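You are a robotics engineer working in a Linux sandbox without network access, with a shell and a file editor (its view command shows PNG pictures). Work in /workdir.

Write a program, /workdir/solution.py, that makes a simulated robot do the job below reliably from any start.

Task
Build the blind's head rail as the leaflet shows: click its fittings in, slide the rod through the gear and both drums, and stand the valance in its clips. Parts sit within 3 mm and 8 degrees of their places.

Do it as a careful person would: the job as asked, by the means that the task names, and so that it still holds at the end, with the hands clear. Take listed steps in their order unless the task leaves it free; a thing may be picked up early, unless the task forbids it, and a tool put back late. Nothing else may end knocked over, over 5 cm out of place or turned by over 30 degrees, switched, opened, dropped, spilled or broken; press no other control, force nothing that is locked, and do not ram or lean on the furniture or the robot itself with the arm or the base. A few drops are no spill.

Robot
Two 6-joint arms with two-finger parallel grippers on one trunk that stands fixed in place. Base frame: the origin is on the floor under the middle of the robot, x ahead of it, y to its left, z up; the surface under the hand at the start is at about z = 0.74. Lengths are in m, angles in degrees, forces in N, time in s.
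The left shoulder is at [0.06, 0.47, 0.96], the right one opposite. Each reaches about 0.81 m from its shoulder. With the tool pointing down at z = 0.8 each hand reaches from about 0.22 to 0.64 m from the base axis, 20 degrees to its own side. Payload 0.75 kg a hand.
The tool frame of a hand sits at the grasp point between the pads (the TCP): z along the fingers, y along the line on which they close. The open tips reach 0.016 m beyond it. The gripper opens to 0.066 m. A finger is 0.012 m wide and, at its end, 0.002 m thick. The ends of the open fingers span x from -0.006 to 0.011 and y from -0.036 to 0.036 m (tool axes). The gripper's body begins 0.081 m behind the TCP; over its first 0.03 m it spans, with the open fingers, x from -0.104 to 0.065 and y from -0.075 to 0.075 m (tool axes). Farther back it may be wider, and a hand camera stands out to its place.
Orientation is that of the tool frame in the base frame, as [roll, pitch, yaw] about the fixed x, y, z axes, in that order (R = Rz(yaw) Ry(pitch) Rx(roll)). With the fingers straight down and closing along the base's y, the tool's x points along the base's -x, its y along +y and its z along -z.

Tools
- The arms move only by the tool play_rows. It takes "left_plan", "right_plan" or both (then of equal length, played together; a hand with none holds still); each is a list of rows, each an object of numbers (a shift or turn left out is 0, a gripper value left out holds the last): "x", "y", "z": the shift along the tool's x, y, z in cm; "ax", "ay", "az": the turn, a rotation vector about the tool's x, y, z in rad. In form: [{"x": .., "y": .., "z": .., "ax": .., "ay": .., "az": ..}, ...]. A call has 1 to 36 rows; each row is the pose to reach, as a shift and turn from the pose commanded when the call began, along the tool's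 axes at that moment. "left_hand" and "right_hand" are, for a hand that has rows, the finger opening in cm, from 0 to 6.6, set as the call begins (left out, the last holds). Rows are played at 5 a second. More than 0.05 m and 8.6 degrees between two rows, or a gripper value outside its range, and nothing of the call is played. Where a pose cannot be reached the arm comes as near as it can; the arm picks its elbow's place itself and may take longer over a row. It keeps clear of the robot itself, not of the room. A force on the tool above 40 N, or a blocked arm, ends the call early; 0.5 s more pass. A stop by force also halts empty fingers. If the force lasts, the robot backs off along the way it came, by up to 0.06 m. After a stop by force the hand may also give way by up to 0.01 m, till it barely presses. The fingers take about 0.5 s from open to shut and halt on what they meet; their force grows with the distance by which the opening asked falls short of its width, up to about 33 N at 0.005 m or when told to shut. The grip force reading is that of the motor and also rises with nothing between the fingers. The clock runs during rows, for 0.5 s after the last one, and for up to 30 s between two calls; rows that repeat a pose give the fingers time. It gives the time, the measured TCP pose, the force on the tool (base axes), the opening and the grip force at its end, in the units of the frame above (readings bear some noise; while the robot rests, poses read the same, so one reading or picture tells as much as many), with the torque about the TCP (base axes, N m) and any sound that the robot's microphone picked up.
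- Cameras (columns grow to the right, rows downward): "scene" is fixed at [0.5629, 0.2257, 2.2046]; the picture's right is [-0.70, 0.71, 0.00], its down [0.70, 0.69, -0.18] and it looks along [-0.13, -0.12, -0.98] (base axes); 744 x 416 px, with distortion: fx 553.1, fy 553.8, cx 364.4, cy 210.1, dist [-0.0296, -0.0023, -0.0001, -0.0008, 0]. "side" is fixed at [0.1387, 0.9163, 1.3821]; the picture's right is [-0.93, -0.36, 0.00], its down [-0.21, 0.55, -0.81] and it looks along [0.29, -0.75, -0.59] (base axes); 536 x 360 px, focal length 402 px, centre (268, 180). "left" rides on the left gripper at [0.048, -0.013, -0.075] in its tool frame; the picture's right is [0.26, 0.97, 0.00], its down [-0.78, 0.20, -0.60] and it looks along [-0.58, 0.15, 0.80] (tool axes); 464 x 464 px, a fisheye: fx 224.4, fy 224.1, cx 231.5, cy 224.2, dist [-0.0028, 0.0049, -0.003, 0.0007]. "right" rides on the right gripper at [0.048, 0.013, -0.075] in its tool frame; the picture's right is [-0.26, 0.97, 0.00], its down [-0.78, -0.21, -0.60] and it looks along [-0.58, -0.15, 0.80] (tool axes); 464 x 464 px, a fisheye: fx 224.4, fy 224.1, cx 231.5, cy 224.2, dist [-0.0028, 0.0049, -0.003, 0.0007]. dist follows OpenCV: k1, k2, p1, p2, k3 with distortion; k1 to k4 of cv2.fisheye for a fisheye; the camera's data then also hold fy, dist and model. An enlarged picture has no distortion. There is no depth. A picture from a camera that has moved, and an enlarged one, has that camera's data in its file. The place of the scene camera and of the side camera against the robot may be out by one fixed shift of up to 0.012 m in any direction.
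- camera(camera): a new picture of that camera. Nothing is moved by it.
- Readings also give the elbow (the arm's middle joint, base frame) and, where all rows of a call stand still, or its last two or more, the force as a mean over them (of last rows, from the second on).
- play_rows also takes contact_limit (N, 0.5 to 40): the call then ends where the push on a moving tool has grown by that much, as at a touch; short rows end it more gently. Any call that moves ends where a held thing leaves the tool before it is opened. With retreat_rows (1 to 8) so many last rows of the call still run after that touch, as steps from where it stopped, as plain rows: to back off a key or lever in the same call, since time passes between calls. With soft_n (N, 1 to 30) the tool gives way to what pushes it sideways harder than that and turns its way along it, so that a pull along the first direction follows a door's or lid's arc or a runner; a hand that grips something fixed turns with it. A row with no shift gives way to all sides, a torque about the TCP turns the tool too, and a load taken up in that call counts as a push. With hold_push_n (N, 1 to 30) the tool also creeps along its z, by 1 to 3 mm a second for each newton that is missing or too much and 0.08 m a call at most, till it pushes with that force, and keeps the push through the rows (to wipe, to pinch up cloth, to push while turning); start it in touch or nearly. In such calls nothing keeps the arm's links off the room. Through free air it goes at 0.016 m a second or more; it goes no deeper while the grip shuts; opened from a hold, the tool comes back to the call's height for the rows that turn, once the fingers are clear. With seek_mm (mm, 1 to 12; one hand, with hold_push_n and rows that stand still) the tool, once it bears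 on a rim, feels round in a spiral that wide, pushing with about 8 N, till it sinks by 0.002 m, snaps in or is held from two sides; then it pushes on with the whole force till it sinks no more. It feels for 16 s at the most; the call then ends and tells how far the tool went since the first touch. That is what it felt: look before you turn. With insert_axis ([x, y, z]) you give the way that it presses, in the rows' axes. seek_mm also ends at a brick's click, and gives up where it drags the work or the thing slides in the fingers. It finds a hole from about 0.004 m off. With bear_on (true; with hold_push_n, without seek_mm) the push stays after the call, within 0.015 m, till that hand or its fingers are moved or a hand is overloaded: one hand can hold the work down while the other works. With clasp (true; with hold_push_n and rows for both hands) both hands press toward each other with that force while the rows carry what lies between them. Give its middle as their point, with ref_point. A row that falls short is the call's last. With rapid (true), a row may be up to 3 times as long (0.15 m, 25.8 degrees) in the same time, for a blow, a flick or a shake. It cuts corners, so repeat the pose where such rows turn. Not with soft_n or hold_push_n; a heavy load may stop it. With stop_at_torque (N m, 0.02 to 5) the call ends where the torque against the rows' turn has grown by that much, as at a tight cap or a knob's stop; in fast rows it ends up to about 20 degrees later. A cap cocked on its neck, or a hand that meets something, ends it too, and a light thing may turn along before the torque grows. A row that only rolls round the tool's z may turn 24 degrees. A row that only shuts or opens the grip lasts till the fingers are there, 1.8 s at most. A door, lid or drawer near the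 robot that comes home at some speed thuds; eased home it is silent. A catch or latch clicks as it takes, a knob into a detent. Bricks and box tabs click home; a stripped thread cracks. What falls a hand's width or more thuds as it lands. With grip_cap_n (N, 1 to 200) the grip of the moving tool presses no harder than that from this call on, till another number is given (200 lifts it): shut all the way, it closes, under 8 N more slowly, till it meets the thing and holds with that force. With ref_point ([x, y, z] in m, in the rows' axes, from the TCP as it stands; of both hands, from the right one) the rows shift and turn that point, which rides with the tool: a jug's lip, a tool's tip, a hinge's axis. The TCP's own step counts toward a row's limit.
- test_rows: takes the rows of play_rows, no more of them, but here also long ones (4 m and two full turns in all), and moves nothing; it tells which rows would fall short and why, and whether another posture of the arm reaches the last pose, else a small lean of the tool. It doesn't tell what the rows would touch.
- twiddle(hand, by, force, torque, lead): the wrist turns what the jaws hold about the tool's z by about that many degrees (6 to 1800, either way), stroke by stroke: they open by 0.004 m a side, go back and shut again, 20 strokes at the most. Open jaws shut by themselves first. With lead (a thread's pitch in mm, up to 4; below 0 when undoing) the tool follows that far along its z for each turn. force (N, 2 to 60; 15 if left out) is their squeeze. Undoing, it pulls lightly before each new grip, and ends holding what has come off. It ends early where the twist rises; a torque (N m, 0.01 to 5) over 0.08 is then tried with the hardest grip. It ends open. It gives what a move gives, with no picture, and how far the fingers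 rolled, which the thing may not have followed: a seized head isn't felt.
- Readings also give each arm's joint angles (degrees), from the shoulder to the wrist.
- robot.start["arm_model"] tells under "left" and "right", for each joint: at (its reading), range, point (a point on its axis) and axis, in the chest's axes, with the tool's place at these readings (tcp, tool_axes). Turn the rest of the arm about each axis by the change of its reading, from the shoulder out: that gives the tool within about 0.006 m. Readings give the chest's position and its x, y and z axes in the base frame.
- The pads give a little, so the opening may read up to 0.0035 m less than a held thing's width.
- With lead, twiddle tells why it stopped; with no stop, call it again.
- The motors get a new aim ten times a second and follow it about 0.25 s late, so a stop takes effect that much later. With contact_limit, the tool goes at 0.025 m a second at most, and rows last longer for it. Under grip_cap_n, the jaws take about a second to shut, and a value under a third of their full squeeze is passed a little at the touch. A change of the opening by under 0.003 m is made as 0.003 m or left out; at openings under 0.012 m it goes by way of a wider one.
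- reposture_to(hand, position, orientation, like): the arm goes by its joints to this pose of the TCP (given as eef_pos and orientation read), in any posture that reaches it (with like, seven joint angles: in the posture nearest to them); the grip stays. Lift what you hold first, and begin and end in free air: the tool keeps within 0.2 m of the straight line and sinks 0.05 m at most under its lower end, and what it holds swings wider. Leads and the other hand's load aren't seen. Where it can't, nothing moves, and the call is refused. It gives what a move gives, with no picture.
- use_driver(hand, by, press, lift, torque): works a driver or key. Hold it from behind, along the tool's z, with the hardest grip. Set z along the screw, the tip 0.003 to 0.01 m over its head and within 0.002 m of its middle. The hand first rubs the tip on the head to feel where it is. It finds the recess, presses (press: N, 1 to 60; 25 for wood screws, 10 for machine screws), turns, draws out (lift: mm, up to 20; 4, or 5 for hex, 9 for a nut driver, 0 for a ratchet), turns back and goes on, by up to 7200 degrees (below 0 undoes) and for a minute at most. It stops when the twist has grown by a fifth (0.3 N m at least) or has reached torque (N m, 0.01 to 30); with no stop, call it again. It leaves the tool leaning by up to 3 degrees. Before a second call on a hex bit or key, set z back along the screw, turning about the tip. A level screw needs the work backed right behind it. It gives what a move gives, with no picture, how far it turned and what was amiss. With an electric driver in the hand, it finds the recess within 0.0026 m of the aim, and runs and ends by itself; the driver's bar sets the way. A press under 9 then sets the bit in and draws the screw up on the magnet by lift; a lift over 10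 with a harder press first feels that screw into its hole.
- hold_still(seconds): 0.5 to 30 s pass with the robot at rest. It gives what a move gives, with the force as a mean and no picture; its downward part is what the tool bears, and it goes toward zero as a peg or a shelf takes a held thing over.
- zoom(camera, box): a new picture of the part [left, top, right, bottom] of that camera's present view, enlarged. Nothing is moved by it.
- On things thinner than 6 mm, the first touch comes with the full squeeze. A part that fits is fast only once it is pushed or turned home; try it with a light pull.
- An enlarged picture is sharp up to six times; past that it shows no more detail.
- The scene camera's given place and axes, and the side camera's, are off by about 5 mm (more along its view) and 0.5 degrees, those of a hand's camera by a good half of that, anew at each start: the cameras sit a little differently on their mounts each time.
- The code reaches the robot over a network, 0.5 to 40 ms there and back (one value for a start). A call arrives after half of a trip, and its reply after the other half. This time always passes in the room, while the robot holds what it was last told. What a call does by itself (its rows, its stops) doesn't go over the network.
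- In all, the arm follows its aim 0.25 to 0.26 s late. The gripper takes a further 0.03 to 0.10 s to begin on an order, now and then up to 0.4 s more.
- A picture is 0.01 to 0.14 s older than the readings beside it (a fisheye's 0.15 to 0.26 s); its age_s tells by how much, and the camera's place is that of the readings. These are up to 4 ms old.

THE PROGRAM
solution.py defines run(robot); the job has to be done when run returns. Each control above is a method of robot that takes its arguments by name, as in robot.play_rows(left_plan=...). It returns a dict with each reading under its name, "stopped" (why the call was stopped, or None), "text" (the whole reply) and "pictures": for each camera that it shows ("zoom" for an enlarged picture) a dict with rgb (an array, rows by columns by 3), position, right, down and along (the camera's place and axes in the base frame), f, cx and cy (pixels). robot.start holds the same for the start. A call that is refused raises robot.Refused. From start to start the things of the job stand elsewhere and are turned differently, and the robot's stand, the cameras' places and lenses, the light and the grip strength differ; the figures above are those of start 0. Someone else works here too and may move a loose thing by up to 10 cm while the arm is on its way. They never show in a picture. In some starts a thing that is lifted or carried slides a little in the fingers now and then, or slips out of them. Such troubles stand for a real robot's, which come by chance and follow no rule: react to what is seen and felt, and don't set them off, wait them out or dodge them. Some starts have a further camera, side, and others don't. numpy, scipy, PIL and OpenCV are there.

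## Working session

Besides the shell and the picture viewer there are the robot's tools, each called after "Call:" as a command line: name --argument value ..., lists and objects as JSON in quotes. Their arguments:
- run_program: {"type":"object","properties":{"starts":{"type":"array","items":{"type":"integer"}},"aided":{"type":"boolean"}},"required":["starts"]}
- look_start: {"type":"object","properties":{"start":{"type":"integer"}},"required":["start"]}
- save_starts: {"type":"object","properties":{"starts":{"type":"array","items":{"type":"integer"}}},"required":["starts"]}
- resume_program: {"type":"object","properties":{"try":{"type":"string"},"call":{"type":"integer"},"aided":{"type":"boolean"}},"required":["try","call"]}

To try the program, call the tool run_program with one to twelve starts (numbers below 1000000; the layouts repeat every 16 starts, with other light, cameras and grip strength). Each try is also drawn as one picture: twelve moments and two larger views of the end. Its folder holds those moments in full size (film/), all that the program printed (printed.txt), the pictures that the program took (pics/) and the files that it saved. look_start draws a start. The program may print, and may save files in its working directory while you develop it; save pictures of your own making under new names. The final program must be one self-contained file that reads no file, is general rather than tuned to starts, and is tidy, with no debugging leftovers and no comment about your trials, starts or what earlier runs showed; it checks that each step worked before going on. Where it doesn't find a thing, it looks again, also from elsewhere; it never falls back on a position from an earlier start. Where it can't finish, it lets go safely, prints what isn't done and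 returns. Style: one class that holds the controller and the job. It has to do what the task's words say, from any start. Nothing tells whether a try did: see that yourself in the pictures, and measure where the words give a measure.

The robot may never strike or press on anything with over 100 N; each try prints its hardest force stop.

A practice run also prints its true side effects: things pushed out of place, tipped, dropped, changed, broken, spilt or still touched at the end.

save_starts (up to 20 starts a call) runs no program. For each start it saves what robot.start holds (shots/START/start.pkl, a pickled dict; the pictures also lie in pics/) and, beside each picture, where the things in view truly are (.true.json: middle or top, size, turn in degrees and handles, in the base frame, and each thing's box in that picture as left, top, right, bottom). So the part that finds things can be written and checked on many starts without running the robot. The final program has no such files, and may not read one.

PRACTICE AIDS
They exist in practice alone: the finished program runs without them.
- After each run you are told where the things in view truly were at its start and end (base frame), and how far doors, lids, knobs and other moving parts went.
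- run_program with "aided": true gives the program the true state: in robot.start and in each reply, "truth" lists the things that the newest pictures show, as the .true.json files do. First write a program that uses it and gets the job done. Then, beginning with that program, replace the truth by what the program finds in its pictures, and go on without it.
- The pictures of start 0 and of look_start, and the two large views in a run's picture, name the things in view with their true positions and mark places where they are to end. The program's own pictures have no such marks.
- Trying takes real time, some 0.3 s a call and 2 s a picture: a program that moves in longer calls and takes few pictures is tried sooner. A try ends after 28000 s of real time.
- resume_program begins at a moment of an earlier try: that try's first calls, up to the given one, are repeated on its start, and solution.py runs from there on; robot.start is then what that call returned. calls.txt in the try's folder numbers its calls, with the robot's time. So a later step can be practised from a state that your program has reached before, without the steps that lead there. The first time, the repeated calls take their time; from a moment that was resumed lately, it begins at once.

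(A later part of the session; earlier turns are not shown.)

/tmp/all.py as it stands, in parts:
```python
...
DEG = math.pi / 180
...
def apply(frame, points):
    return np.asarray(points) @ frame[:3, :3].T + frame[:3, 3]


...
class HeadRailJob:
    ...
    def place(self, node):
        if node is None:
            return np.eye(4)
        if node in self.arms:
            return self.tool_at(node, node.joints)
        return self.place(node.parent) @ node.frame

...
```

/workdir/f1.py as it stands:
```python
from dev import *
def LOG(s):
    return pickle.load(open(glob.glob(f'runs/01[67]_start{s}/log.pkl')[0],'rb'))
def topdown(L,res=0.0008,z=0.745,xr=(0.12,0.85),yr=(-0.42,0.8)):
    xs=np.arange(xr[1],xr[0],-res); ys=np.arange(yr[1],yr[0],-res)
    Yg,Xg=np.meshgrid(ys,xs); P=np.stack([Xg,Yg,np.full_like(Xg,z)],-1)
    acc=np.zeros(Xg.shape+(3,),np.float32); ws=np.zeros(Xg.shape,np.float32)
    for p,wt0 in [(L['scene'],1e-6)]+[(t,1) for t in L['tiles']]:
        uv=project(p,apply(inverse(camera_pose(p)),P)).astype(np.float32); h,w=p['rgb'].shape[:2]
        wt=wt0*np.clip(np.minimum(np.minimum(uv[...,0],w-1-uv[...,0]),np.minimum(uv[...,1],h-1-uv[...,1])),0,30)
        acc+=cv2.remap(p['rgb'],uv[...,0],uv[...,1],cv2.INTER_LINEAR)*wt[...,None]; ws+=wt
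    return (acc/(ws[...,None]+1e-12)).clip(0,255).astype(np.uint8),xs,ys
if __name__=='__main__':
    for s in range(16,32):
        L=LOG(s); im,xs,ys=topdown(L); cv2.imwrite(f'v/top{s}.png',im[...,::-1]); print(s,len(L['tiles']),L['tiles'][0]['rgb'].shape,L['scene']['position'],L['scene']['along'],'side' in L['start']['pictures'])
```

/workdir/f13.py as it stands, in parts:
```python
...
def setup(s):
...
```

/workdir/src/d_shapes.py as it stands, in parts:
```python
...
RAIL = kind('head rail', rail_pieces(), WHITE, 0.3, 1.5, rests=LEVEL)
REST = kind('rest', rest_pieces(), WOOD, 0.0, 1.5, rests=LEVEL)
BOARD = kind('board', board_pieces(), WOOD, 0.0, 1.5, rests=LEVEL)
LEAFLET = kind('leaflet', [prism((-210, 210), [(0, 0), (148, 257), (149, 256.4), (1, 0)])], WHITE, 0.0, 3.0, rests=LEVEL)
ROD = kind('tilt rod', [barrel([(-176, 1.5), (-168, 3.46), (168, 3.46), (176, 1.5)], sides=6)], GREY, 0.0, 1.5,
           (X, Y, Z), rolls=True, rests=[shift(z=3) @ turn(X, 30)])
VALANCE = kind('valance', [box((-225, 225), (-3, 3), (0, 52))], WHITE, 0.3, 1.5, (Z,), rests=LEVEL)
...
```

View /workdir/v/leaf.png

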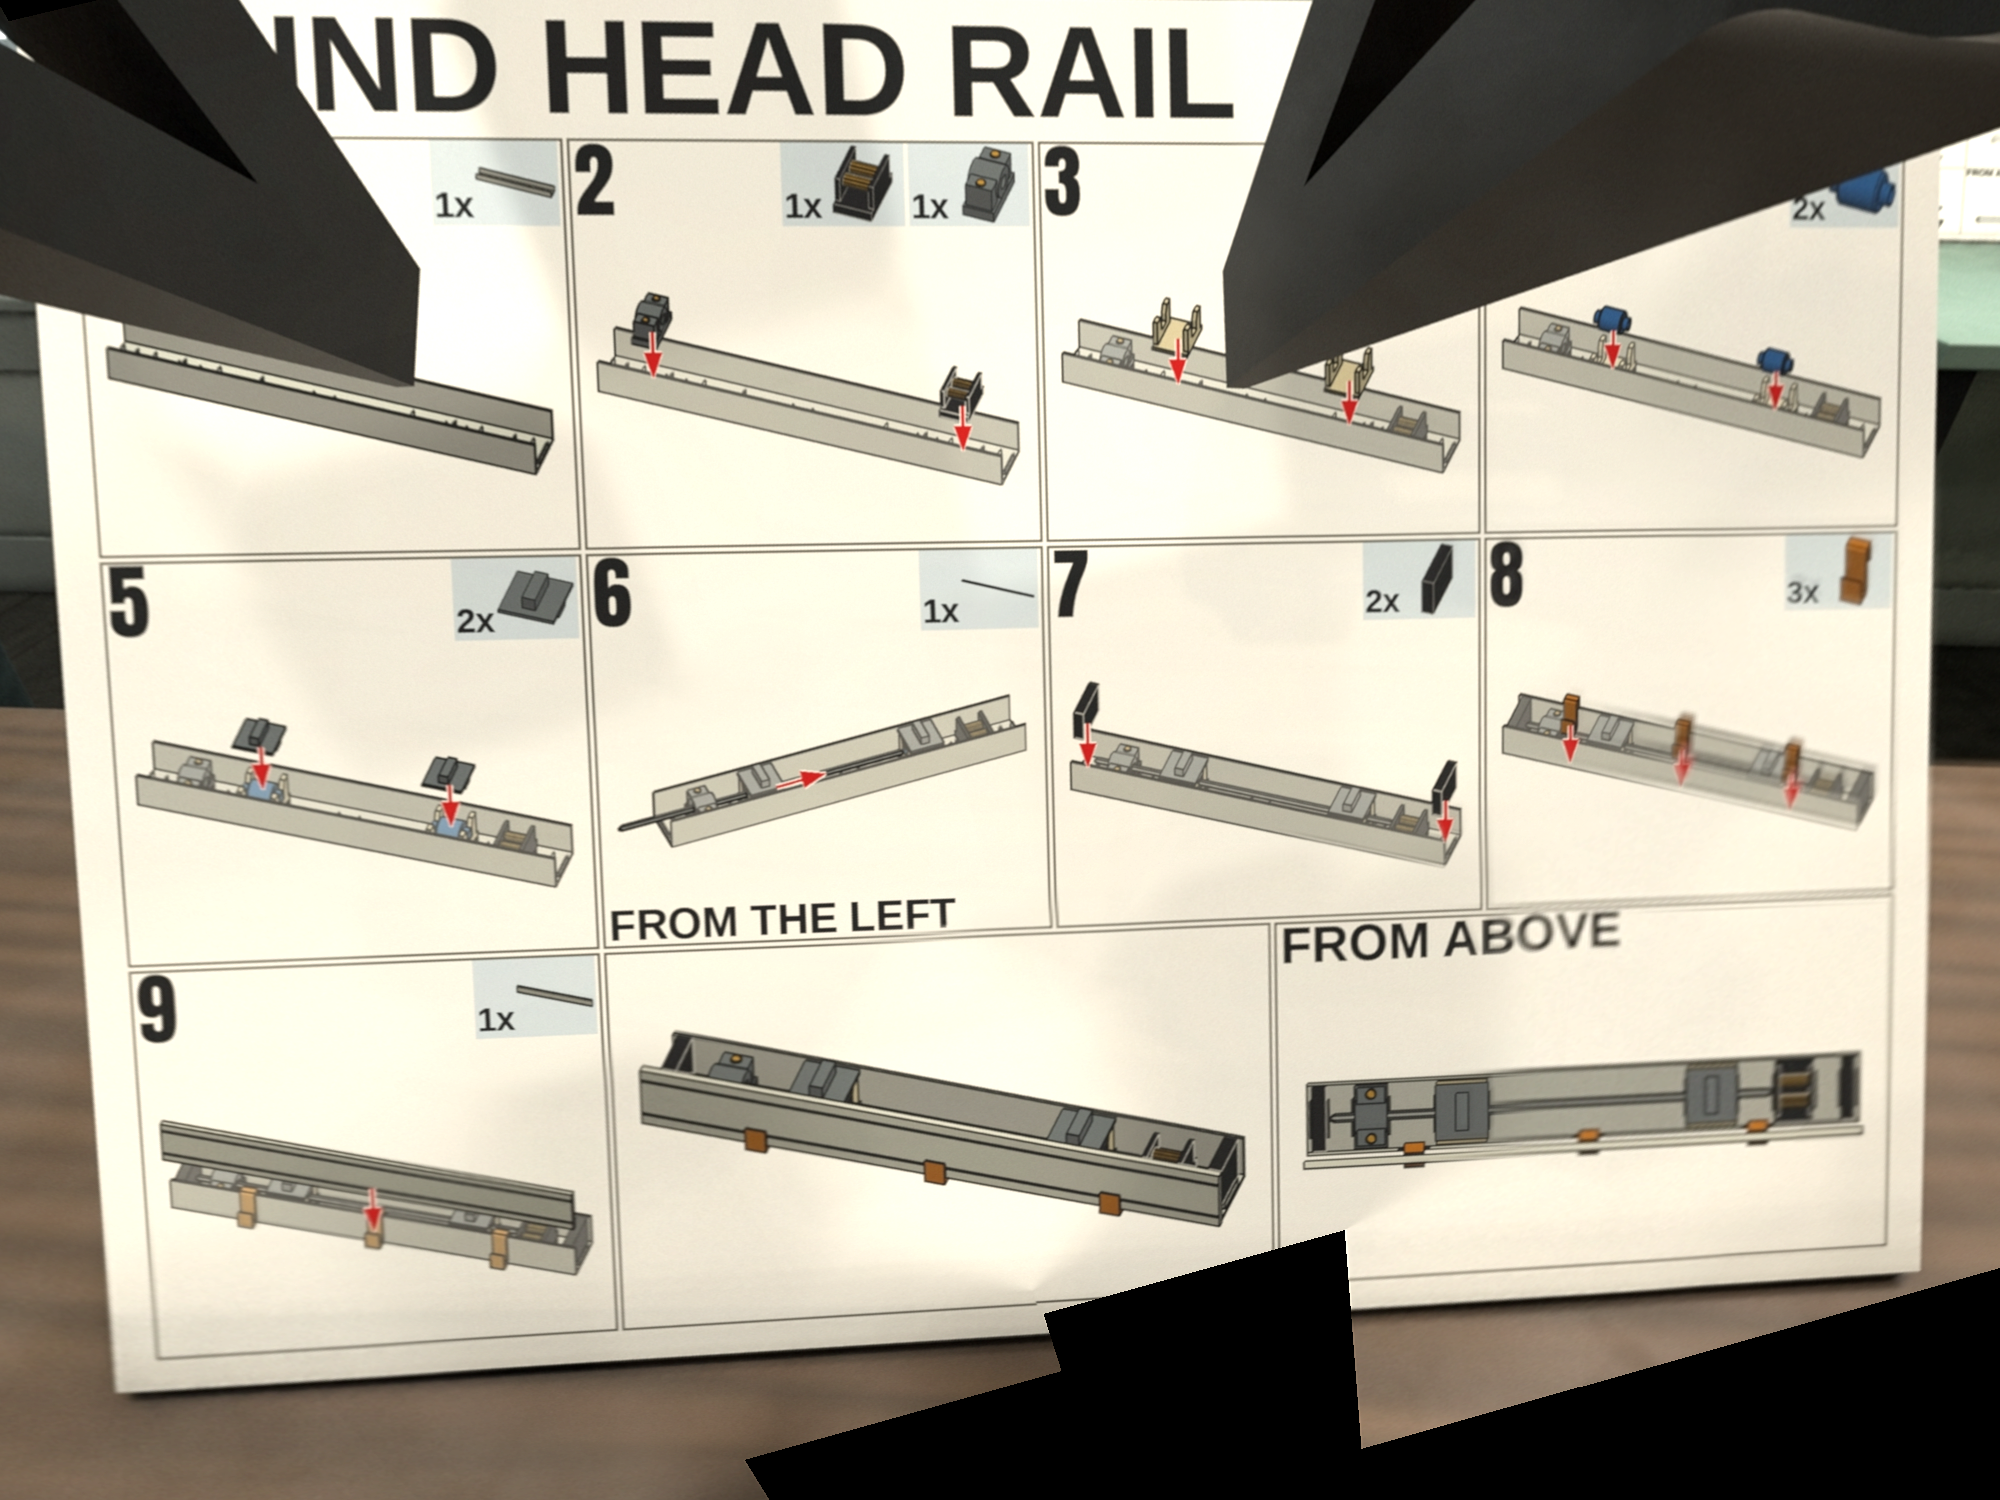

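```bash
cd /workdir && ls v | head -80; cat g1.py; cat f13.py; cat f9.py | head -60; cat dev.py; cat mont.py; ls runs
```

```text
all0.png
all1.png
det16.png
det17.png
det18.png
det19.png
det20.png
det21.png
det22.png
det23.png
det24.png
det25.png
det26.png
det27.png
det28.png
det29.png
det30.png
det31.png
leaf.png
left.png
m.png
m2.png
right.png
scene.png
side.png
top16.png
top17.png
top18.png
top19.png
top20.png
top21.png
top22.png
top23.png
top24.png
top25.png
top26.png
top27.png
top28.png
top29.png
top30.png
top31.png
from f13 import *
def desc(j,t,p):
    if p is None: return 'NONE'
    T=j.place(t)@p.grip; U=p.frame@p.grip
    return f"{p.arm.name[0]}{p.legs}:{p.cost:.1f}(w{p.width/MM:.0f},{np.arccos(-T[2,2])/DEG:.0f}>{np.arccos(-U[2,2])/DEG:.0f})"
for s in map(int,sys.argv[1:]):
    L,j,pic=setup(s); j.rail=[t for t in j.things if t.kind is RAIL][0]
    j.table_marks=np.vstack([apply(j.place(t),t.kind.body.corners) for t in j.things]); txt=[]; t0=time.time()
    for kind,seat,gates in BEFORE_ROD+AFTER_ROD:
        G=j.place(j.rail)@seat; c=[t for t in j.things if t.kind is kind and t.parent is None]
        if not c: continue
        c.sort(key=lambda t:-j.place(t)[1,3]); t=c[0]
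        goals=[G@turn(X,a) for a in (range(-15,16,5) if kind.rolls else [0])]
        p=j.next_leg(t,goals); txt.append(kind.name.split()[-1][:3]+' '+desc(j,t,p))
        j.restate(t,j.rail,seat,np.ones(6))
    print(s,round(time.time()-t0),' '.join(txt),flush=True)
from f9 import *
class R: pass
def setup(s):
    L=LOG(s); r=R(); r.start=L['start']; j=HeadRailJob(r); j.things=[]; pic=scene_of(L); C=j.place(j.scene)
    fn=f'/tmp/found{s}.pkl'
    ALL={k.name:k for k in FITTINGS+[RAIL,BOARD,REST,LEAFLET,ROD,VALANCE]}
    if not os.path.exists(fn):
        known=[(PLATFORM,np.eye(4))]; big=find_things(pic,C,[RAIL,BOARD,REST],known); out=[(f.kind,f.frame,False) for f in big]
        for f in big:
            if f.kind is REST: out+=[(VALANCE,f.frame@shift(0,43.3,6),False),(ROD,f.frame@shift(0,0,19)@turn(X,30),False)]
        for w in ([LEAFLET],[k for k in FITTINGS for _ in range(k.count)]):
            out+=[(f.kind,f.frame,f.leaning) for f in find_things(pic,C,w,known+[(k.body,F) for k,F,_ in out])]
        pickle.dump([(k.name,F,l) for k,F,l in out],open(fn,'wb'))
    for n,F,l in pickle.load(open(fn,'rb')):
        t=j.add_node(F,None,np.array((200,200,3,8,8,30) if l else (200,200,0.1,0.1,0.1,30)),kind=ALL[n],lost=False); j.things.append(t); j.sighted(t,j.scene,F,np.array((2,2,3,8,8,3) if l else (2,1,0.1,0.1,0.1,0.3) if t.kind.long else (0.7,0.7,0.1,0.1,0.1,2)))
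    return L,j,pic
def anchor(j,pic,t):
    return
    back=inverse(j.place(j.scene)); items=[(t.kind.body,back@j.place(t))]+[(b,back@f) for b,f in j.screens(j.scene,[t])]
    rates=j.relative_rates(t,j.scene); 
    lean=j.covariance[t.at+2,t.at+2]>1e-6
    fit=fit_edges(pic,items,1,lying_spread(j.place(j.scene),None,1,2,*((1,3) if lean else ())),False)
    fit.rates=rates; fit.floor=np.repeat([0.4*MM,0.4*MM/t.kind.body.radius],3)**2; fit.step=gap(fit.frames[0],items[0][1])
    P=np.diag([1,1,0,0,0,1.]) if not lean else np.eye(6)
    j.learn(fit,[True])
if __name__=='__main__':
  for s in map(int,sys.argv[1:]):
    L,j,pic=setup(s)
    for t in j.things: anchor(j,pic,t)
    t0=time.time(); ims=[]
    for h,q,T,p in L['views']:
        if p.get('model')!='fisheye': continue
        arm=j.arms[h=='right']; j.note_joints(arm,q); arm.width=0.066
        first=not hasattr(arm,'seen'); arm.seen=True
        fg=j.measure(p,arm.camera,j.fingers(arm))
        vis=sorted([(j.in_view(p,arm.camera,t),k) for k,t in enumerate(j.things)],reverse=True)
        ts=[j.things[k] for v,k in vis if v>80 and j.things[k].kind is not LEAFLET][:10]
        before=j.place(arm); g=j.measure(p,arm.camera,ts); d=gap(j.place(arm),before)
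        print(s,h[0],fg*1,' '.join(f'{t.kind.name.split()[-1][:2]}{t.found*100:.0f}' for t in ts),'|',d[:3]/MM,d[3:]/DEG)
    print('time',round(time.time()-t0,1),[a.errors[:6]/DEG for a in j.arms],[np.sqrt(np.diag(j.covariance))[a.at:a.at+6]/DEG for a in j.arms])
    tr=[]
    for t in L['truth']:
        tr.append(min((apply(j.place(u),u.kind.body.centre)-t['centre'] for u in j.things if u.kind.name==t['name']),key=np.linalg.norm)/MM)
    tr=np.array(tr); print('truth miss',np.median(tr,0),np.median(np.abs(tr),0),np.abs(tr).max(0))
from f1 import *
KINDS={k.name:k for k in FITTINGS+[RAIL,ROD,VALANCE]}
def scene_of(L): return overhead([(p,camera_pose(p)) for p in [L['scene']]+L['tiles']],WORK_AREA)
if __name__=='__main__':
    out={}
    for s in range(16,32):
        L=LOG(s); t0=time.time(); pic=scene_of(L); C=camera_pose(pic); t1=time.time(); res=[]
        for t in L['truth']:
            k=KINDS[t['name']]
            if k in (ROD,VALANCE): continue
            rests=k.rests[:1] if k is not CLIP else k.rests[1:3]
            yaws=range(0,360,10) if k is not RAIL else np.arange(-100,-80,1)
            m=outline_matches(pic,C,k.body,[pose([*t['centre'][:2],TABLE])@turn(Z,y)@r for r in rests for y in yaws],0.025,2)
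            fs=[fit_edges(pic,[(k.body,inverse(C)@f)],1,lying_spread(C,f,2,5),False) for _,f in m[:3]]
            fs=[f for f in fs if f is not None]
            if not fs: continue
            f=max(fs,key=lambda f:f.found[0]); res.append((k.name,C@f.frames[0],f.found[0],m[0][0],t))
        print(s,round(t1-t0,1),round(time.time()-t1,1),' '.join(f'{n.split()[1][:4]}:{f:.2f}/{m:.2f}' for n,_,f,m,_ in res))
        out[s]=res
        cv2.imwrite(f'v/det{s}.png',overlay(pic,[(KINDS[n].body,inverse(C)@F) for n,F,*_ in res],scale=1))
    pickle.dump(out,open('det.pkl','wb'))
import os
os.environ.setdefault('OMP_NUM_THREADS','1'); os.environ.setdefault('OPENBLAS_NUM_THREADS','1')
import glob,json,pickle,sys,time
import mk
open('/tmp/all.py','w').write(mk.source())
exec(compile(mk.source(),'/tmp/all.py','exec'))
from mont import mont
from truth import truth
np.set_printoptions(precision=2,suppress=True,linewidth=200)
def load(f):
    p=json.load(open(f[:-4]+'.json')); p={k:(np.array(v) if isinstance(v,list) else v) for k,v in p.items()}; p['rgb']=cv2.imread(f)[...,::-1].copy(); p['file']=f; return p
def overlay(pic,items,count=None,scale=2,gamma=0.75,crop=None,fit=None):
    im=(255*(pic['rgb'][...,::-1]/255.)**gamma).astype(np.uint8); im=cv2.resize(im,None,fx=scale,fy=scale,interpolation=cv2.INTER_CUBIC)
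    cols=[(0,255,0),(0,0,255),(255,0,255),(0,255,255),(255,255,0)]; allp=[]
    for k in range(count or len(items)):
        e=edge_samples(pic,items,k,2.5,1500)
        px=(project(pic,apply(items[k][1],e.points))+0.5)*scale-0.5; allp.append(px)
        for u,v in px: cv2.circle(im,(int(u*16),int(v*16)),8,cols[k%5],-1,cv2.LINE_AA,4)
    if crop and len(allp[0]):
        c=(allp[0].min(0)+allp[0].max(0))/2; im=cv2.getRectSubPix(im,(crop,crop),(float(round(c[0])),float(round(c[1]))))
    return im
def spread6(t,r): return np.diag([t*MM]*3+[r*DEG]*3)
import sys,cv2,numpy as np,glob
def mont(files,cols,out,scale=1.0,rot=False,label=True):
    ims=[]
    for f in files:
        im=cv2.imread(f) if isinstance(f,str) else f
        if rot: im=cv2.rotate(im,cv2.ROTATE_180)
        if scale!=1: im=cv2.resize(im,None,fx=scale,fy=scale,interpolation=cv2.INTER_CUBIC if scale>1 else cv2.INTER_AREA)
        im=im.copy()
        if label and isinstance(f,str): cv2.putText(im,f.split('/')[-1][:-4],(3,14),0,0.5,(0,255,255),1)
        ims.append(im)
    H=max(i.shape[0] for i in ims); W=max(i.shape[1] for i in ims)
    rows=(len(ims)+cols-1)//cols
    g=np.zeros((rows*H,cols*W,3),np.uint8)
    for k,i in enumerate(ims): g[k//cols*H:k//cols*H+i.shape[0],k%cols*W:k%cols*W+i.shape[1]]=i
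    cv2.imwrite(out,g)
if __name__=='__main__':
    mont(sys.argv[4:],int(sys.argv[1]),'v/m.png',float(sys.argv[2]),sys.argv[3]=='r')
002_start0
003_start4
004_start4
005_start4
006_start0
007_start0
008_start1
008_start4
008_start9
009_start0
010_start0
010_start1
010_start20
010_start3
010_start9
011_start0
012_start0
012_start1
012_start3
013_start0
013_start2
014_start0
015_start0
016_start16
016_start17
016_start18
016_start19
016_start20
016_start21
016_start22
016_start23
017_start24
017_start25
017_start26
017_start27
017_start28
017_start29
017_start30
017_start31
018_start24
018_start25
019_start24
020_start24
021_start24
021_start25
021_start29
```

```bash
cd /workdir && cat runs/021_start25/log.txt | cut -c1-170 | sed -n 1,400p | grep -v '^.*look' | head -150
```

```text
 105.9 c36 CHECKPOINT prep
 105.9 c36 PICK gear left w46 o62 legs2 cost2.7 [256.6 387.6 753. ] z [-6.1  0.1 -7.9]
 128.4 c42   sink 1 [-0.8 -0.1 21.9] -> [ 0.2 -0.4  0.6 -0.3 -0.1 -0.1] 0.53
 129.7 c43   fingers 0.0 -> 44.8
 132.2 c45   in hand [ 0.   0.2 -1.1  0.2  0.4 -0.3]
 132.2 c45 PUT gear [480. 390. 740.]
 142.7 c49   sink 1 [ 0.1 -0.   9.3] -> [ 0.8 -0.2  1.6  0.4 -0.1  0.2] 0.56
 144.0 c50   fingers 61.6 -> 61.8
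 146.3 c51 PICK gear left w26 o42 legs1 cost-0.0 [480. 390. 740.] z [  0.   0. -10.]
 160.1 c58   sink 4 [-1.1  0.2 27.2] -> [-2.2  0.   0.2 -0.4  0.5  0.2] 0.68
 162.8 c60   fingers 0.0 -> 25.3
 165.3 c62   in hand [-0.2  0.3  0.5 -1.6  0.6  1. ]
 165.3 c62 INSERT gear release42 z [  0.3  -0.1 -10. ]
 175.6 c70   sink 4 [-0.7 -0.1  9.7] -> [ 0.2 -0.9 -0.8 -0.5  0.2 -0. ] 0.65
 175.6 c70    gate 37 30.2 [ 1.   0.2 30.2 -0.2 -0.5 -0. ]
 180.6 c74   sink 2 [-0.9  1.1  9.8] -> [ 0.2 -0.4  2.7 -0.3  0.2 -0.1] 0.63
 180.6 c74    gate 4.5 1.7 [ 0.4  0.2  1.7 -0.2 -0.3 -0.1]
 183.4 c76   bear [ -0.  -0. -14.] [-0.2  0.1  0.3  0.1  0.   0.1] F [-2.   0.1  0.6]
 185.3 c77 SOUND heard: snap
 186.2 c78   bear [ -0.  -0. -28.] [-0.1  0.3 -1.2  0.   0.   0.1] F [ 0.8 -1.7 -1.7]
 187.5 c79   fingers 42.0 -> 42.2
 190.2 c81   seated [-171.6   -0.     3.1] [-1.  -0.2 -0.1]
 190.2 c81 CHECKPOINT s0
 190.2 c81 PICK lock right w32 o48 legs1 cost0.1 [ 295.7 -228.7  740. ] z [-1.  -0.9 -9.9]
 216.2 c91   sink 4 [ 0.8  1.2 21.1] -> [ 1.1  0.8  1.   0.3  0.1 -0. ] 0.45
 218.8 c93   fingers 0.0 -> 30.7
 221.3 c95   in hand [-0.1 -1.1 -1.7 -0.3 -0.  -0. ]
 221.3 c95 INSERT lock release48 z [ 1.4 -0.  -9.9]
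 234.7 c103   sink 4 [ 0.4 -0.3 12.4] -> [ 0.6 -0.4  0.2 -0.2 -0.2 -0.1] 0.57
 234.7 c103    gate 37 31.2 [ 0.5  0.7 31.2  0.2 -0.2 -0.1]
 238.4 c106   sink 1 [ 0.2  1.  10.7] -> [ 0.6 -0.4  1.5 -0.4 -0.3  0. ] 0.53
 238.4 c106    gate 4.5 0.5 [ 0.5  0.7  0.5  0.3 -0.4  0. ]
 241.4 c108   bear [ -0.  -0. -14.] [ 0.3  0.6  0.1  0.1 -0.1 -0.1] F [0.  0.3 0.4]
 243.3 c109 SOUND heard: snap
 244.4 c110   bear [ -0.  -0. -28.] [ 0.1  0.3 -1.3  0.   0.  -0.2] F [-1.4 -1.9  0.6]
 245.7 c111   fingers 48.0 -> 47.7
 248.4 c113   seated [167.8  -0.2   2.4] [-0.8 -0.6  0.2]
 248.4 c113 CHECKPOINT s1
 248.4 c113 PICK crad left w40 o56 legs1 cost0.0 [385.  411.3 740. ] z [ -0.   0. -10.]
 269.9 c119   sink 1 [-0.9  0.2 29.7] -> [-2.   0.2 -0.3 -0.2  0.4 -0.1] 0.59
 272.5 c121   fingers 0.0 -> 38.7
 275.0 c123   in hand [-0.  -0.6  1.1  0.1  0.1 -0.1]
 275.0 c123 INSERT crad release56 z [ -0.  -0. -10.]
 282.6 c128   sink 1 [-0.4  0.2 10.2] -> [-0.3  0.9 -0.  -0.1  0.1 -0.1] 0.53
 282.6 c128    gate 37 31.0 [-0.8 -0.3 31.  -0.1 -0.1 -0.1]
 286.5 c131   sink 1 [-0.5  1.2 10.6] -> [ 1.1 -0.5  2.6 -0.2  0.  -0.2] 0.54
 286.5 c131    gate 4.5 1.6 [ 0.6  1.1  1.6 -0.  -0.2 -0.2]
 289.3 c133   bear [ -0.  -0. -14.] [-0.4  0.3  0.   0.1  0.1 -0. ] F [-0.7 -0.8  1.3]
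 291.2 c134 SOUND heard: snap
 292.1 c135   bear [ -0.  -0. -28.] [-0.1 -0.1 -1.2  0.1  0.   0. ] F [ 0.  -0.1  0.5]
 293.4 c136   fingers 56.0 -> 55.7
 296.4 c138   seated [-99.5  -0.1   3.3] [-0.4 -0.  -0.1]
 296.4 c138 CHECKPOINT s2
 296.4 c138 PICK crad left w40 o56 legs1 cost1.1 [569.8 424.8 740. ] z [ 1.3 -0.1 -9.9]
 305.5 c143   sink 2 [-1.   0.  32.2] -> [-0.4 -0.4  1.4  0.1  0.1  0.1] 0.74
 306.8 c144   fingers 0.0 -> 38.7
 309.3 c146   in hand [-0.1  0.  -0.8  0.4 -0.2 -0.2]
 309.3 c146 INSERT crad release56 z [ 1.2  0.  -9.9]
 318.6 c151   sink 1 [-0.3  0.2 12. ] -> [-0.2  0.3 -2.5 -0.2  0.4  0. ] 0.79
 318.6 c151    gate 37 28.5 [-0.3 -0.3 28.5 -0.4 -0.2  0. ]
 323.5 c155   sink 2 [-0.3  1.  10.1] -> [-0.  -0.3  2.6 -0.4  0.3 -0. ] 0.8
 323.5 c155    gate 4.5 1.6 [ 0.4 -0.1  1.6 -0.3 -0.4 -0. ]
 326.3 c157   bear [ -0.  -0. -14.] [ 0.   0.3 -0.1 -0.  -0.1 -0. ] F [-2.6  3.   1. ]
 328.2 c158 SOUND heard: snap
 329.4 c159   bear [ -0.  -0. -28.] [ 0.   0.  -1.4 -0.2 -0.2 -0.1] F [ 3.5 -4.7 -0.1]
 330.7 c160   fingers 56.0 -> 55.7
 333.4 c162   seated [99.5  0.1  3. ] [-0.3 -0.2  0. ]
 333.4 c162 CHECKPOINT s3
 333.4 c162 PICK drum left w26 o42 legs1 cost0.8 [343.   82.4 753. ] z [ -0.   0. -10.]
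 344.3 c169   sink 4 [ 0.5  0.1 19.4] -> [-0.1  1.1 -0.8  0.3 -0.1  0.1] 0.65
 345.6 c170   fingers 0.0 -> 24.0
 348.1 c172   in hand [-0.7 -0.1  0.5  0.1  0.1 -0.1]
 348.1 c172 INSERT drum release30 z [ -0.  -0. -10.]
 362.5 c180   sink 4 [-1.7  0.9 26.3] -> [-0.8  0.6  1.4  0.1 -0.1  0.1] 0.86
 362.5 c180    gate 21 0.4 [-0.6 -0.8  0.4  0.1  0.1  0.1]
 365.3 c182   bear [ -0.  -0. -14.] [ 0.1 -0.1 -0.1 -0.  -0.   0.1] F [-1.3 -0.1  0.7]
 368.2 c184   bear [ -0.  -0. -28.] [ 0.   0.1 -0.  -0.  -0.   0. ] F [-5.   2.6  2.1]
 371.0 c186   bear [ -0.  -0. -35.] [ 0.2 -0.  -0.  -0.  -0.2 -0. ] F [ 0.   0.2 -0.9]
 372.6 c187   fingers 29.5 -> 30.4
 375.2 c189   seated [-99.9  -0.3  24.7] [0.3 0.1 0.3]
 375.2 c189 CHECKPOINT s4
 375.2 c189 PICK drum left w26 o42 legs2 cost2.9 [213.3 191.3 753. ] z [-1.3  0.1 -9.9]
 384.0 c193   sink 1 [-1.3  1.6 18.5] -> [ 0.4  0.3  0.2  0.2  0.1 -0.1] 0.67
 385.3 c194   fingers 0.0 -> 24.0
 387.8 c196   in hand [-0.5  0.1 -0.5 -0.1 -0.3 -0.2]
 387.8 c196 PUT drum [410. 410. 753.]
 397.7 c200   sink 1 [-2.3  0.3  9.7] -> [ 0.8 -0.3  1.  -0.1 -0.3  0.1] 0.79
 399.1 c201   fingers 42.0 -> 42.2
 401.5 c202 PICK drum left w26 o42 legs1 cost1.3 [410. 410. 753.] z [ 0.4  2.5 -9.7]
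 411.4 c209   sink 4 [-0.2 -0.1 20.4] -> [-1.1  0.1  0.4 -0.3  0.6  0.1] 0.73
 412.7 c210   fingers 0.0 -> 24.3
 415.2 c212   in hand [ 0.3  0.  -0.   0.  -0.4 -0.1]
 415.2 c212 INSERT drum release30 z [ 0.  -2.5 -9.7]
 430.9 c221   sink 4 [-1.   0.2 26.3] -> [ 0.4 -0.1  1.7 -0.1 -0.2  0.1] 0.79
 430.9 c221    gate 21 0.7 [ 0.1  0.4  0.7  0.2 -0.1  0.1]
 433.7 c223   bear [ -0.  -0. -14.] [ 0.4 -0.2 -0.2 -0.1 -0.2 -0.1] F [-0.1 -0.1  0. ]
 436.7 c225   bear [ -0.  -0. -28.] [ 0.2 -0.5  1.6  0.2 -0.  -0.2] F [-8.2  8.7  2. ]
 439.8 c227   bear [ -0.  -0. -35.] [-0.3  1.2 -1.6  0.5 -0.1 -0.2] F [-4.8  6.1 -0.1]
 441.1 c228   fingers 29.5 -> 29.1
 443.6 c230   seated [99.5  0.3 24.1] [-0.1 -0.1  0.1]
 443.6 c230 CHECKPOINT s5
 443.6 c230 PICK cove left w10 o26 legs1 cost0.4 [304.8 -18.7 740. ] z [  0.  -0. -10.]
 454.4 c234   sink 1 [-0.3  0.4 10.5] -> [-0.5  0.4 -1.2  0.3  0.1 -0.1] 0.77
 455.7 c235   fingers 0.0 -> 9.0
 458.2 c237   in hand [ 0.1  0.2  1.1 -1.6 -0.6  0.1]
 458.2 c237 INSERT cove release16 z [  0.3   0.1 -10. ]
 469.6 c245   sink 4 [-0.1 -0.1 12. ] -> [-0.9  0.2  3.1  0.3 -0.2  0.1] 0.71
 469.6 c245    gate 7 2.1 [-0.3 -0.9  2.1  0.2  0.3  0.1]
 472.4 c247   bear [ -0.  -0. -14.] [-0.1 -0.   0.2 -0.  -0.1 -0. ] F [0.9 0.  3. ]
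 474.3 c248 SOUND heard: snap
 475.2 c249   bear [ -0.  -0. -28.] [-0.1  0.4 -1.4 -0.1 -0.2 -0. ] F [-1.6  0.6 -0.6]
 476.5 c250   fingers 15.8 -> 15.7
 478.6 c252   seated [-99.7  -0.   31.1] [-0.3 -1.3 -0.2]
 478.6 c252 CHECKPOINT s6
 478.6 c252 PICK cove right w10 o26 legs1 cost1.0 [ 432.6 -201.4  740. ] z [ 0.1 -1.3 -9.9]
 501.1 c259   sink 1 [ 0.  -0.7 11.8] -> [ 1.1  0.1  3.  -0.  -0.3 -0.3] 0.53
 503.7 c261   fingers 0.0 -> 9.0
 506.2 c263   in hand [-0.2 -0.6 -2.  -1.3 -0.2 -0. ]
 506.2 c263 INSERT cove release26 z [ 1.6  0.  -9.9]
 516.8 c270   sink 3 [ 1.   0.7 14.9] -> [ 0.9  0.2  3.2 -0.  -0.5 -0.3] 0.46
 516.8 c270    gate 7 2.2 [-0.2  1.1  2.2  0.5 -0.  -0.3]
 519.6 c272   bear [ -0.  -0. -14.] [ 0.1  0.5 -0.3  0.2 -0.  -0.1] F [2.7 4.1 0.9]
 521.5 c273 SOUND heard: snap
 522.6 c274   bear [ -0.  -0. -28.] [ 0.1 -0.2 -1.7  0.2  0.1 -0.4] F [-1.6 -2.8 -2.2]
 524.0 c275   fingers 25.8 -> 25.9
 525.9 c277   seated [99.4 -0.3 30.4] [-2.2 -0.5 -0.2]
 525.9 c277 CHECKPOINT s7
 525.9 c277 PICK plat right w51 o66 legs2 cost3.9 [ 433.3 -306.8  745.5] z [-5.6  2.4 -7.9]
 550.5 c285   sink 4 [-0.3 -0.1 15.1] -> [ 0.1  0.2  1.1  0.2  0.1 -0.1] 0.65
 551.8 c286   fingers 0.0 -> 49.9
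 554.3 c288   in hand [ 1.3 -0.1  0.1 -0.3  0.1 -0.9]
 554.3 c288 PUT plat [300. -30. 740.]
 565.7 c292   sink 1 [-0.  -0.9  8.3] -> [-0.1  0.5  2.   0.4 -0.1  0.5] 0.69
 567.0 c293   fingers 66.0 -> 65.9
 569.1 c294 PICK plat left w11 o27 legs1 cost0.3 [300. -30. 740.] z [ 1.3  0.2 -9.9]
 593.5 c301   sink 1 [-0.4  1.8 19.7] -> [-0.6  1.4  1.2 -0.1  0.4 -0. ] 0.59
 596.1 c303   fingers 0.0 -> 9.9
 598.7 c305   in hand [-0.  -0.5 -1.7 -0.1  0.1  0.2]
 598.7 c305 INSERT plat release27 z [-1.3 -0.  -9.9]
 612.2 c311   sink 1 [-0.2 -0.  10.4] -> [-0.2  0.5  0.5  0.1 -0.1 -0.1] 0.6
 612.2 c311    gate 37 31.5 [-0.5 -0.1 31.5  0.1  0.1 -0.1]
 616.0 c314   sink 1 [-0.5 -0.2 10.5] -> [ 0.7 -0.6  1.7  0.  -0.2  0. ] 0.63
 616.0 c314    gate 4.5 0.7 [0.6 0.8 0.7 0.2 0.  0. ]
 618.8 c316   bear [ -0.  -0. -14.] [ 0.   0.1 -0.1 -0.1 -0.2 -0. ] F [-0.6  0.1  2.6]
 620.7 c317 SOUND heard: snap
 621.6 c318   bear [ -0.  -0. -28.] [ 0.2 -0.  -0.9 -0.1 -0.2  0.1] F [-1.4 -1.7  0.7]
 623.0 c319   fingers 27.0 -> 26.9
 625.5 c321   seated [-214.     0.2    4.9] [0.8 3.1 0.1]
 625.5 c321 CHECKPOINT s8
 625.5 c321 PICK plat right w51 o66 legs3 cost4.7 [ 512.  -132.5  745.5] z [ 1.3  0.2 -9.9]
```

```bash
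cd /workdir && cat > h1.py <<'EOF'
from f13 import *
for s in range(16,32):
    L,j,pic=setup(s); out=[]
    for k in (RAIL,REST,BOARD,LEAFLET):
        for t in j.things:
            if t.kind is k:
                F=j.place(t); out.append(f"{k.name[-5:]} ({F[0,3]:.3f},{F[1,3]:.3f}) {math.atan2(F[1,0],F[0,0])/DEG:.0f}")
    R=j.place([t for t in j.things if t.kind is RAIL][0])
    sh=np.array([.06,.47,0]); d=lambda p,sy=1:np.hypot(*(p[:2]-[.06,.47*sy]))
    rod=j.place([t for t in j.things if t.kind is ROD][0]); val=j.place([t for t in j.things if t.kind is VALANCE][0])
    print(s,' '.join(out),'| rod d',np.array([d(apply(rod,(x,0,0))) for x in (-.17,0,.17)]),'val',np.array([d(apply(val,(x,0,0))) for x in (-.1,0,.1)]),'rail L',np.array([d(apply(R,(x,0,0))) for x in (-.39,-.21,0,.1)]),'R',np.array([d(apply(R,(x,0,0)),-1) for x in (0,.1,.21)]))
EOF
python3 h1.py; python3 mont.py 4 0.3 n v/top1[6-9].png v/top2[0-7].png v/top2[89].png v/top3[01].png
```

```text
16  rail (0.512,0.099) -90 rest (0.581,0.111) -87 board (0.380,0.175) -90 aflet (0.685,0.080) -86 | rod d [0.55 0.63 0.75] val [0.62 0.67 0.73] rail L [0.45 0.48 0.58 0.65] R [0.73 0.65 0.58]
17  rail (0.438,0.083) -91 rest (0.499,0.121) -90 board (0.287,0.183) -90 aflet (0.625,0.113) -85 | rod d [0.48 0.56 0.68] val [0.54 0.6  0.66] rail L [0.38 0.42 0.54 0.62] R [0.67 0.59 0.51]
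18  rail (0.522,0.252) -90 rest (0.599,0.237) -88 board (0.404,0.337) -88 aflet (0.709,0.127) -84 | rod d [0.54 0.59 0.68] val [0.59 0.63 0.67] rail L [0.49 0.46 0.51 0.56] R [0.86 0.77 0.69]
19  rail (0.432,0.055) -90 rest (0.490,0.055) -89 board (0.291,0.124) -90 aflet (0.628,0.142) -86 | rod d [0.49 0.6  0.73] val [0.57 0.63 0.7 ] rail L [0.37 0.42 0.56 0.64] R [0.64 0.56 0.49]
20  rail (0.516,0.160) -90 rest (0.585,0.171) -89 board (0.376,0.230) -90 aflet (0.702,0.075) -84 | rod d [0.54 0.6  0.71] val [0.6  0.64 0.7 ] rail L [0.46 0.47 0.55 0.61] R [0.78 0.7  0.62]
21  rail (0.414,0.257) -91 rest (0.486,0.151) -88 board (0.316,0.268) -87 aflet (0.600,0.172) -84 | rod d [0.45 0.53 0.65] val [0.51 0.57 0.63] rail L [0.4  0.36 0.41 0.47] R [0.81 0.72 0.63]
22  rail (0.509,0.062) -89 rest (0.578,0.137) -92 board (0.368,0.131) -90 aflet (0.729,0.109) -93 | rod d [0.55 0.62 0.72] val [0.61 0.65 0.71] rail L [0.45 0.49 0.61 0.68] R [0.7  0.62 0.55]
23  rail (0.411,0.249) -93 rest (0.483,0.247) -90 board (0.273,0.318) -90 aflet (0.634,0.320) -95 | rod d [0.43 0.48 0.58] val [0.48 0.52 0.57] rail L [0.41 0.36 0.41 0.47] R [0.8  0.71 0.61]
24  rail (0.447,0.114) -90 rest (0.551,0.131) -80 board (0.340,0.183) -84 aflet (0.686,0.022) -89 | rod d [0.49 0.6  0.73] val [0.57 0.63 0.7 ] rail L [0.39 0.41 0.53 0.6 ] R [0.7  0.62 0.54]
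25  rail (0.433,0.112) -90 rest (0.508,0.161) -90 board (0.294,0.182) -90 aflet (0.615,0.146) -97 | rod d [0.47 0.54 0.66] val [0.53 0.58 0.64] rail L [0.37 0.4  0.52 0.59] R [0.69 0.61 0.53]
26  rail (0.535,0.076) -91 rest (0.596,0.121) -90 board (0.383,0.192) -90 aflet (0.733,0.095) -92 | rod d [0.57 0.64 0.75] val [0.63 0.68 0.73] rail L [0.48 0.51 0.62 0.68] R [0.72 0.65 0.58]
27  rail (0.528,0.063) -90 rest (0.602,0.117) -90 board (0.388,0.133) -90 aflet (0.751,-0.009) -96 | rod d [0.57 0.65 0.75] val [0.64 0.68 0.74] rail L [0.47 0.51 0.62 0.69] R [0.71 0.64 0.57]
28  rail (0.474,0.158) -90 rest (0.557,0.203) -80 board (0.336,0.227) -90 aflet (0.693,0.180) -87 | rod d [0.48 0.56 0.68] val [0.55 0.6  0.66] rail L [0.42 0.43 0.52 0.58] R [0.75 0.67 0.59]
29  rail (0.487,0.197) -90 rest (0.555,0.154) -91 board (0.334,0.229) -90 aflet (0.698,0.250) -92 | rod d [0.52 0.59 0.69] val [0.58 0.62 0.68] rail L [0.44 0.43 0.51 0.57] R [0.79 0.71 0.62]
30  rail (0.437,0.113) -90 rest (0.518,0.129) -96 board (0.299,0.183) -90 aflet (0.630,0.183) -96 | rod d [0.51 0.57 0.67] val [0.57 0.61 0.66] rail L [0.38 0.41 0.52 0.59] R [0.69 0.61 0.53]
31  rail (0.427,0.117) -90 rest (0.507,0.229) -84 board (0.270,0.186) -89 aflet (0.632,0.083) -89 | rod d [0.44 0.51 0.62] val [0.5  0.54 0.6 ] rail L [0.37 0.39 0.51 0.58] R [0.69 0.61 0.53]
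```

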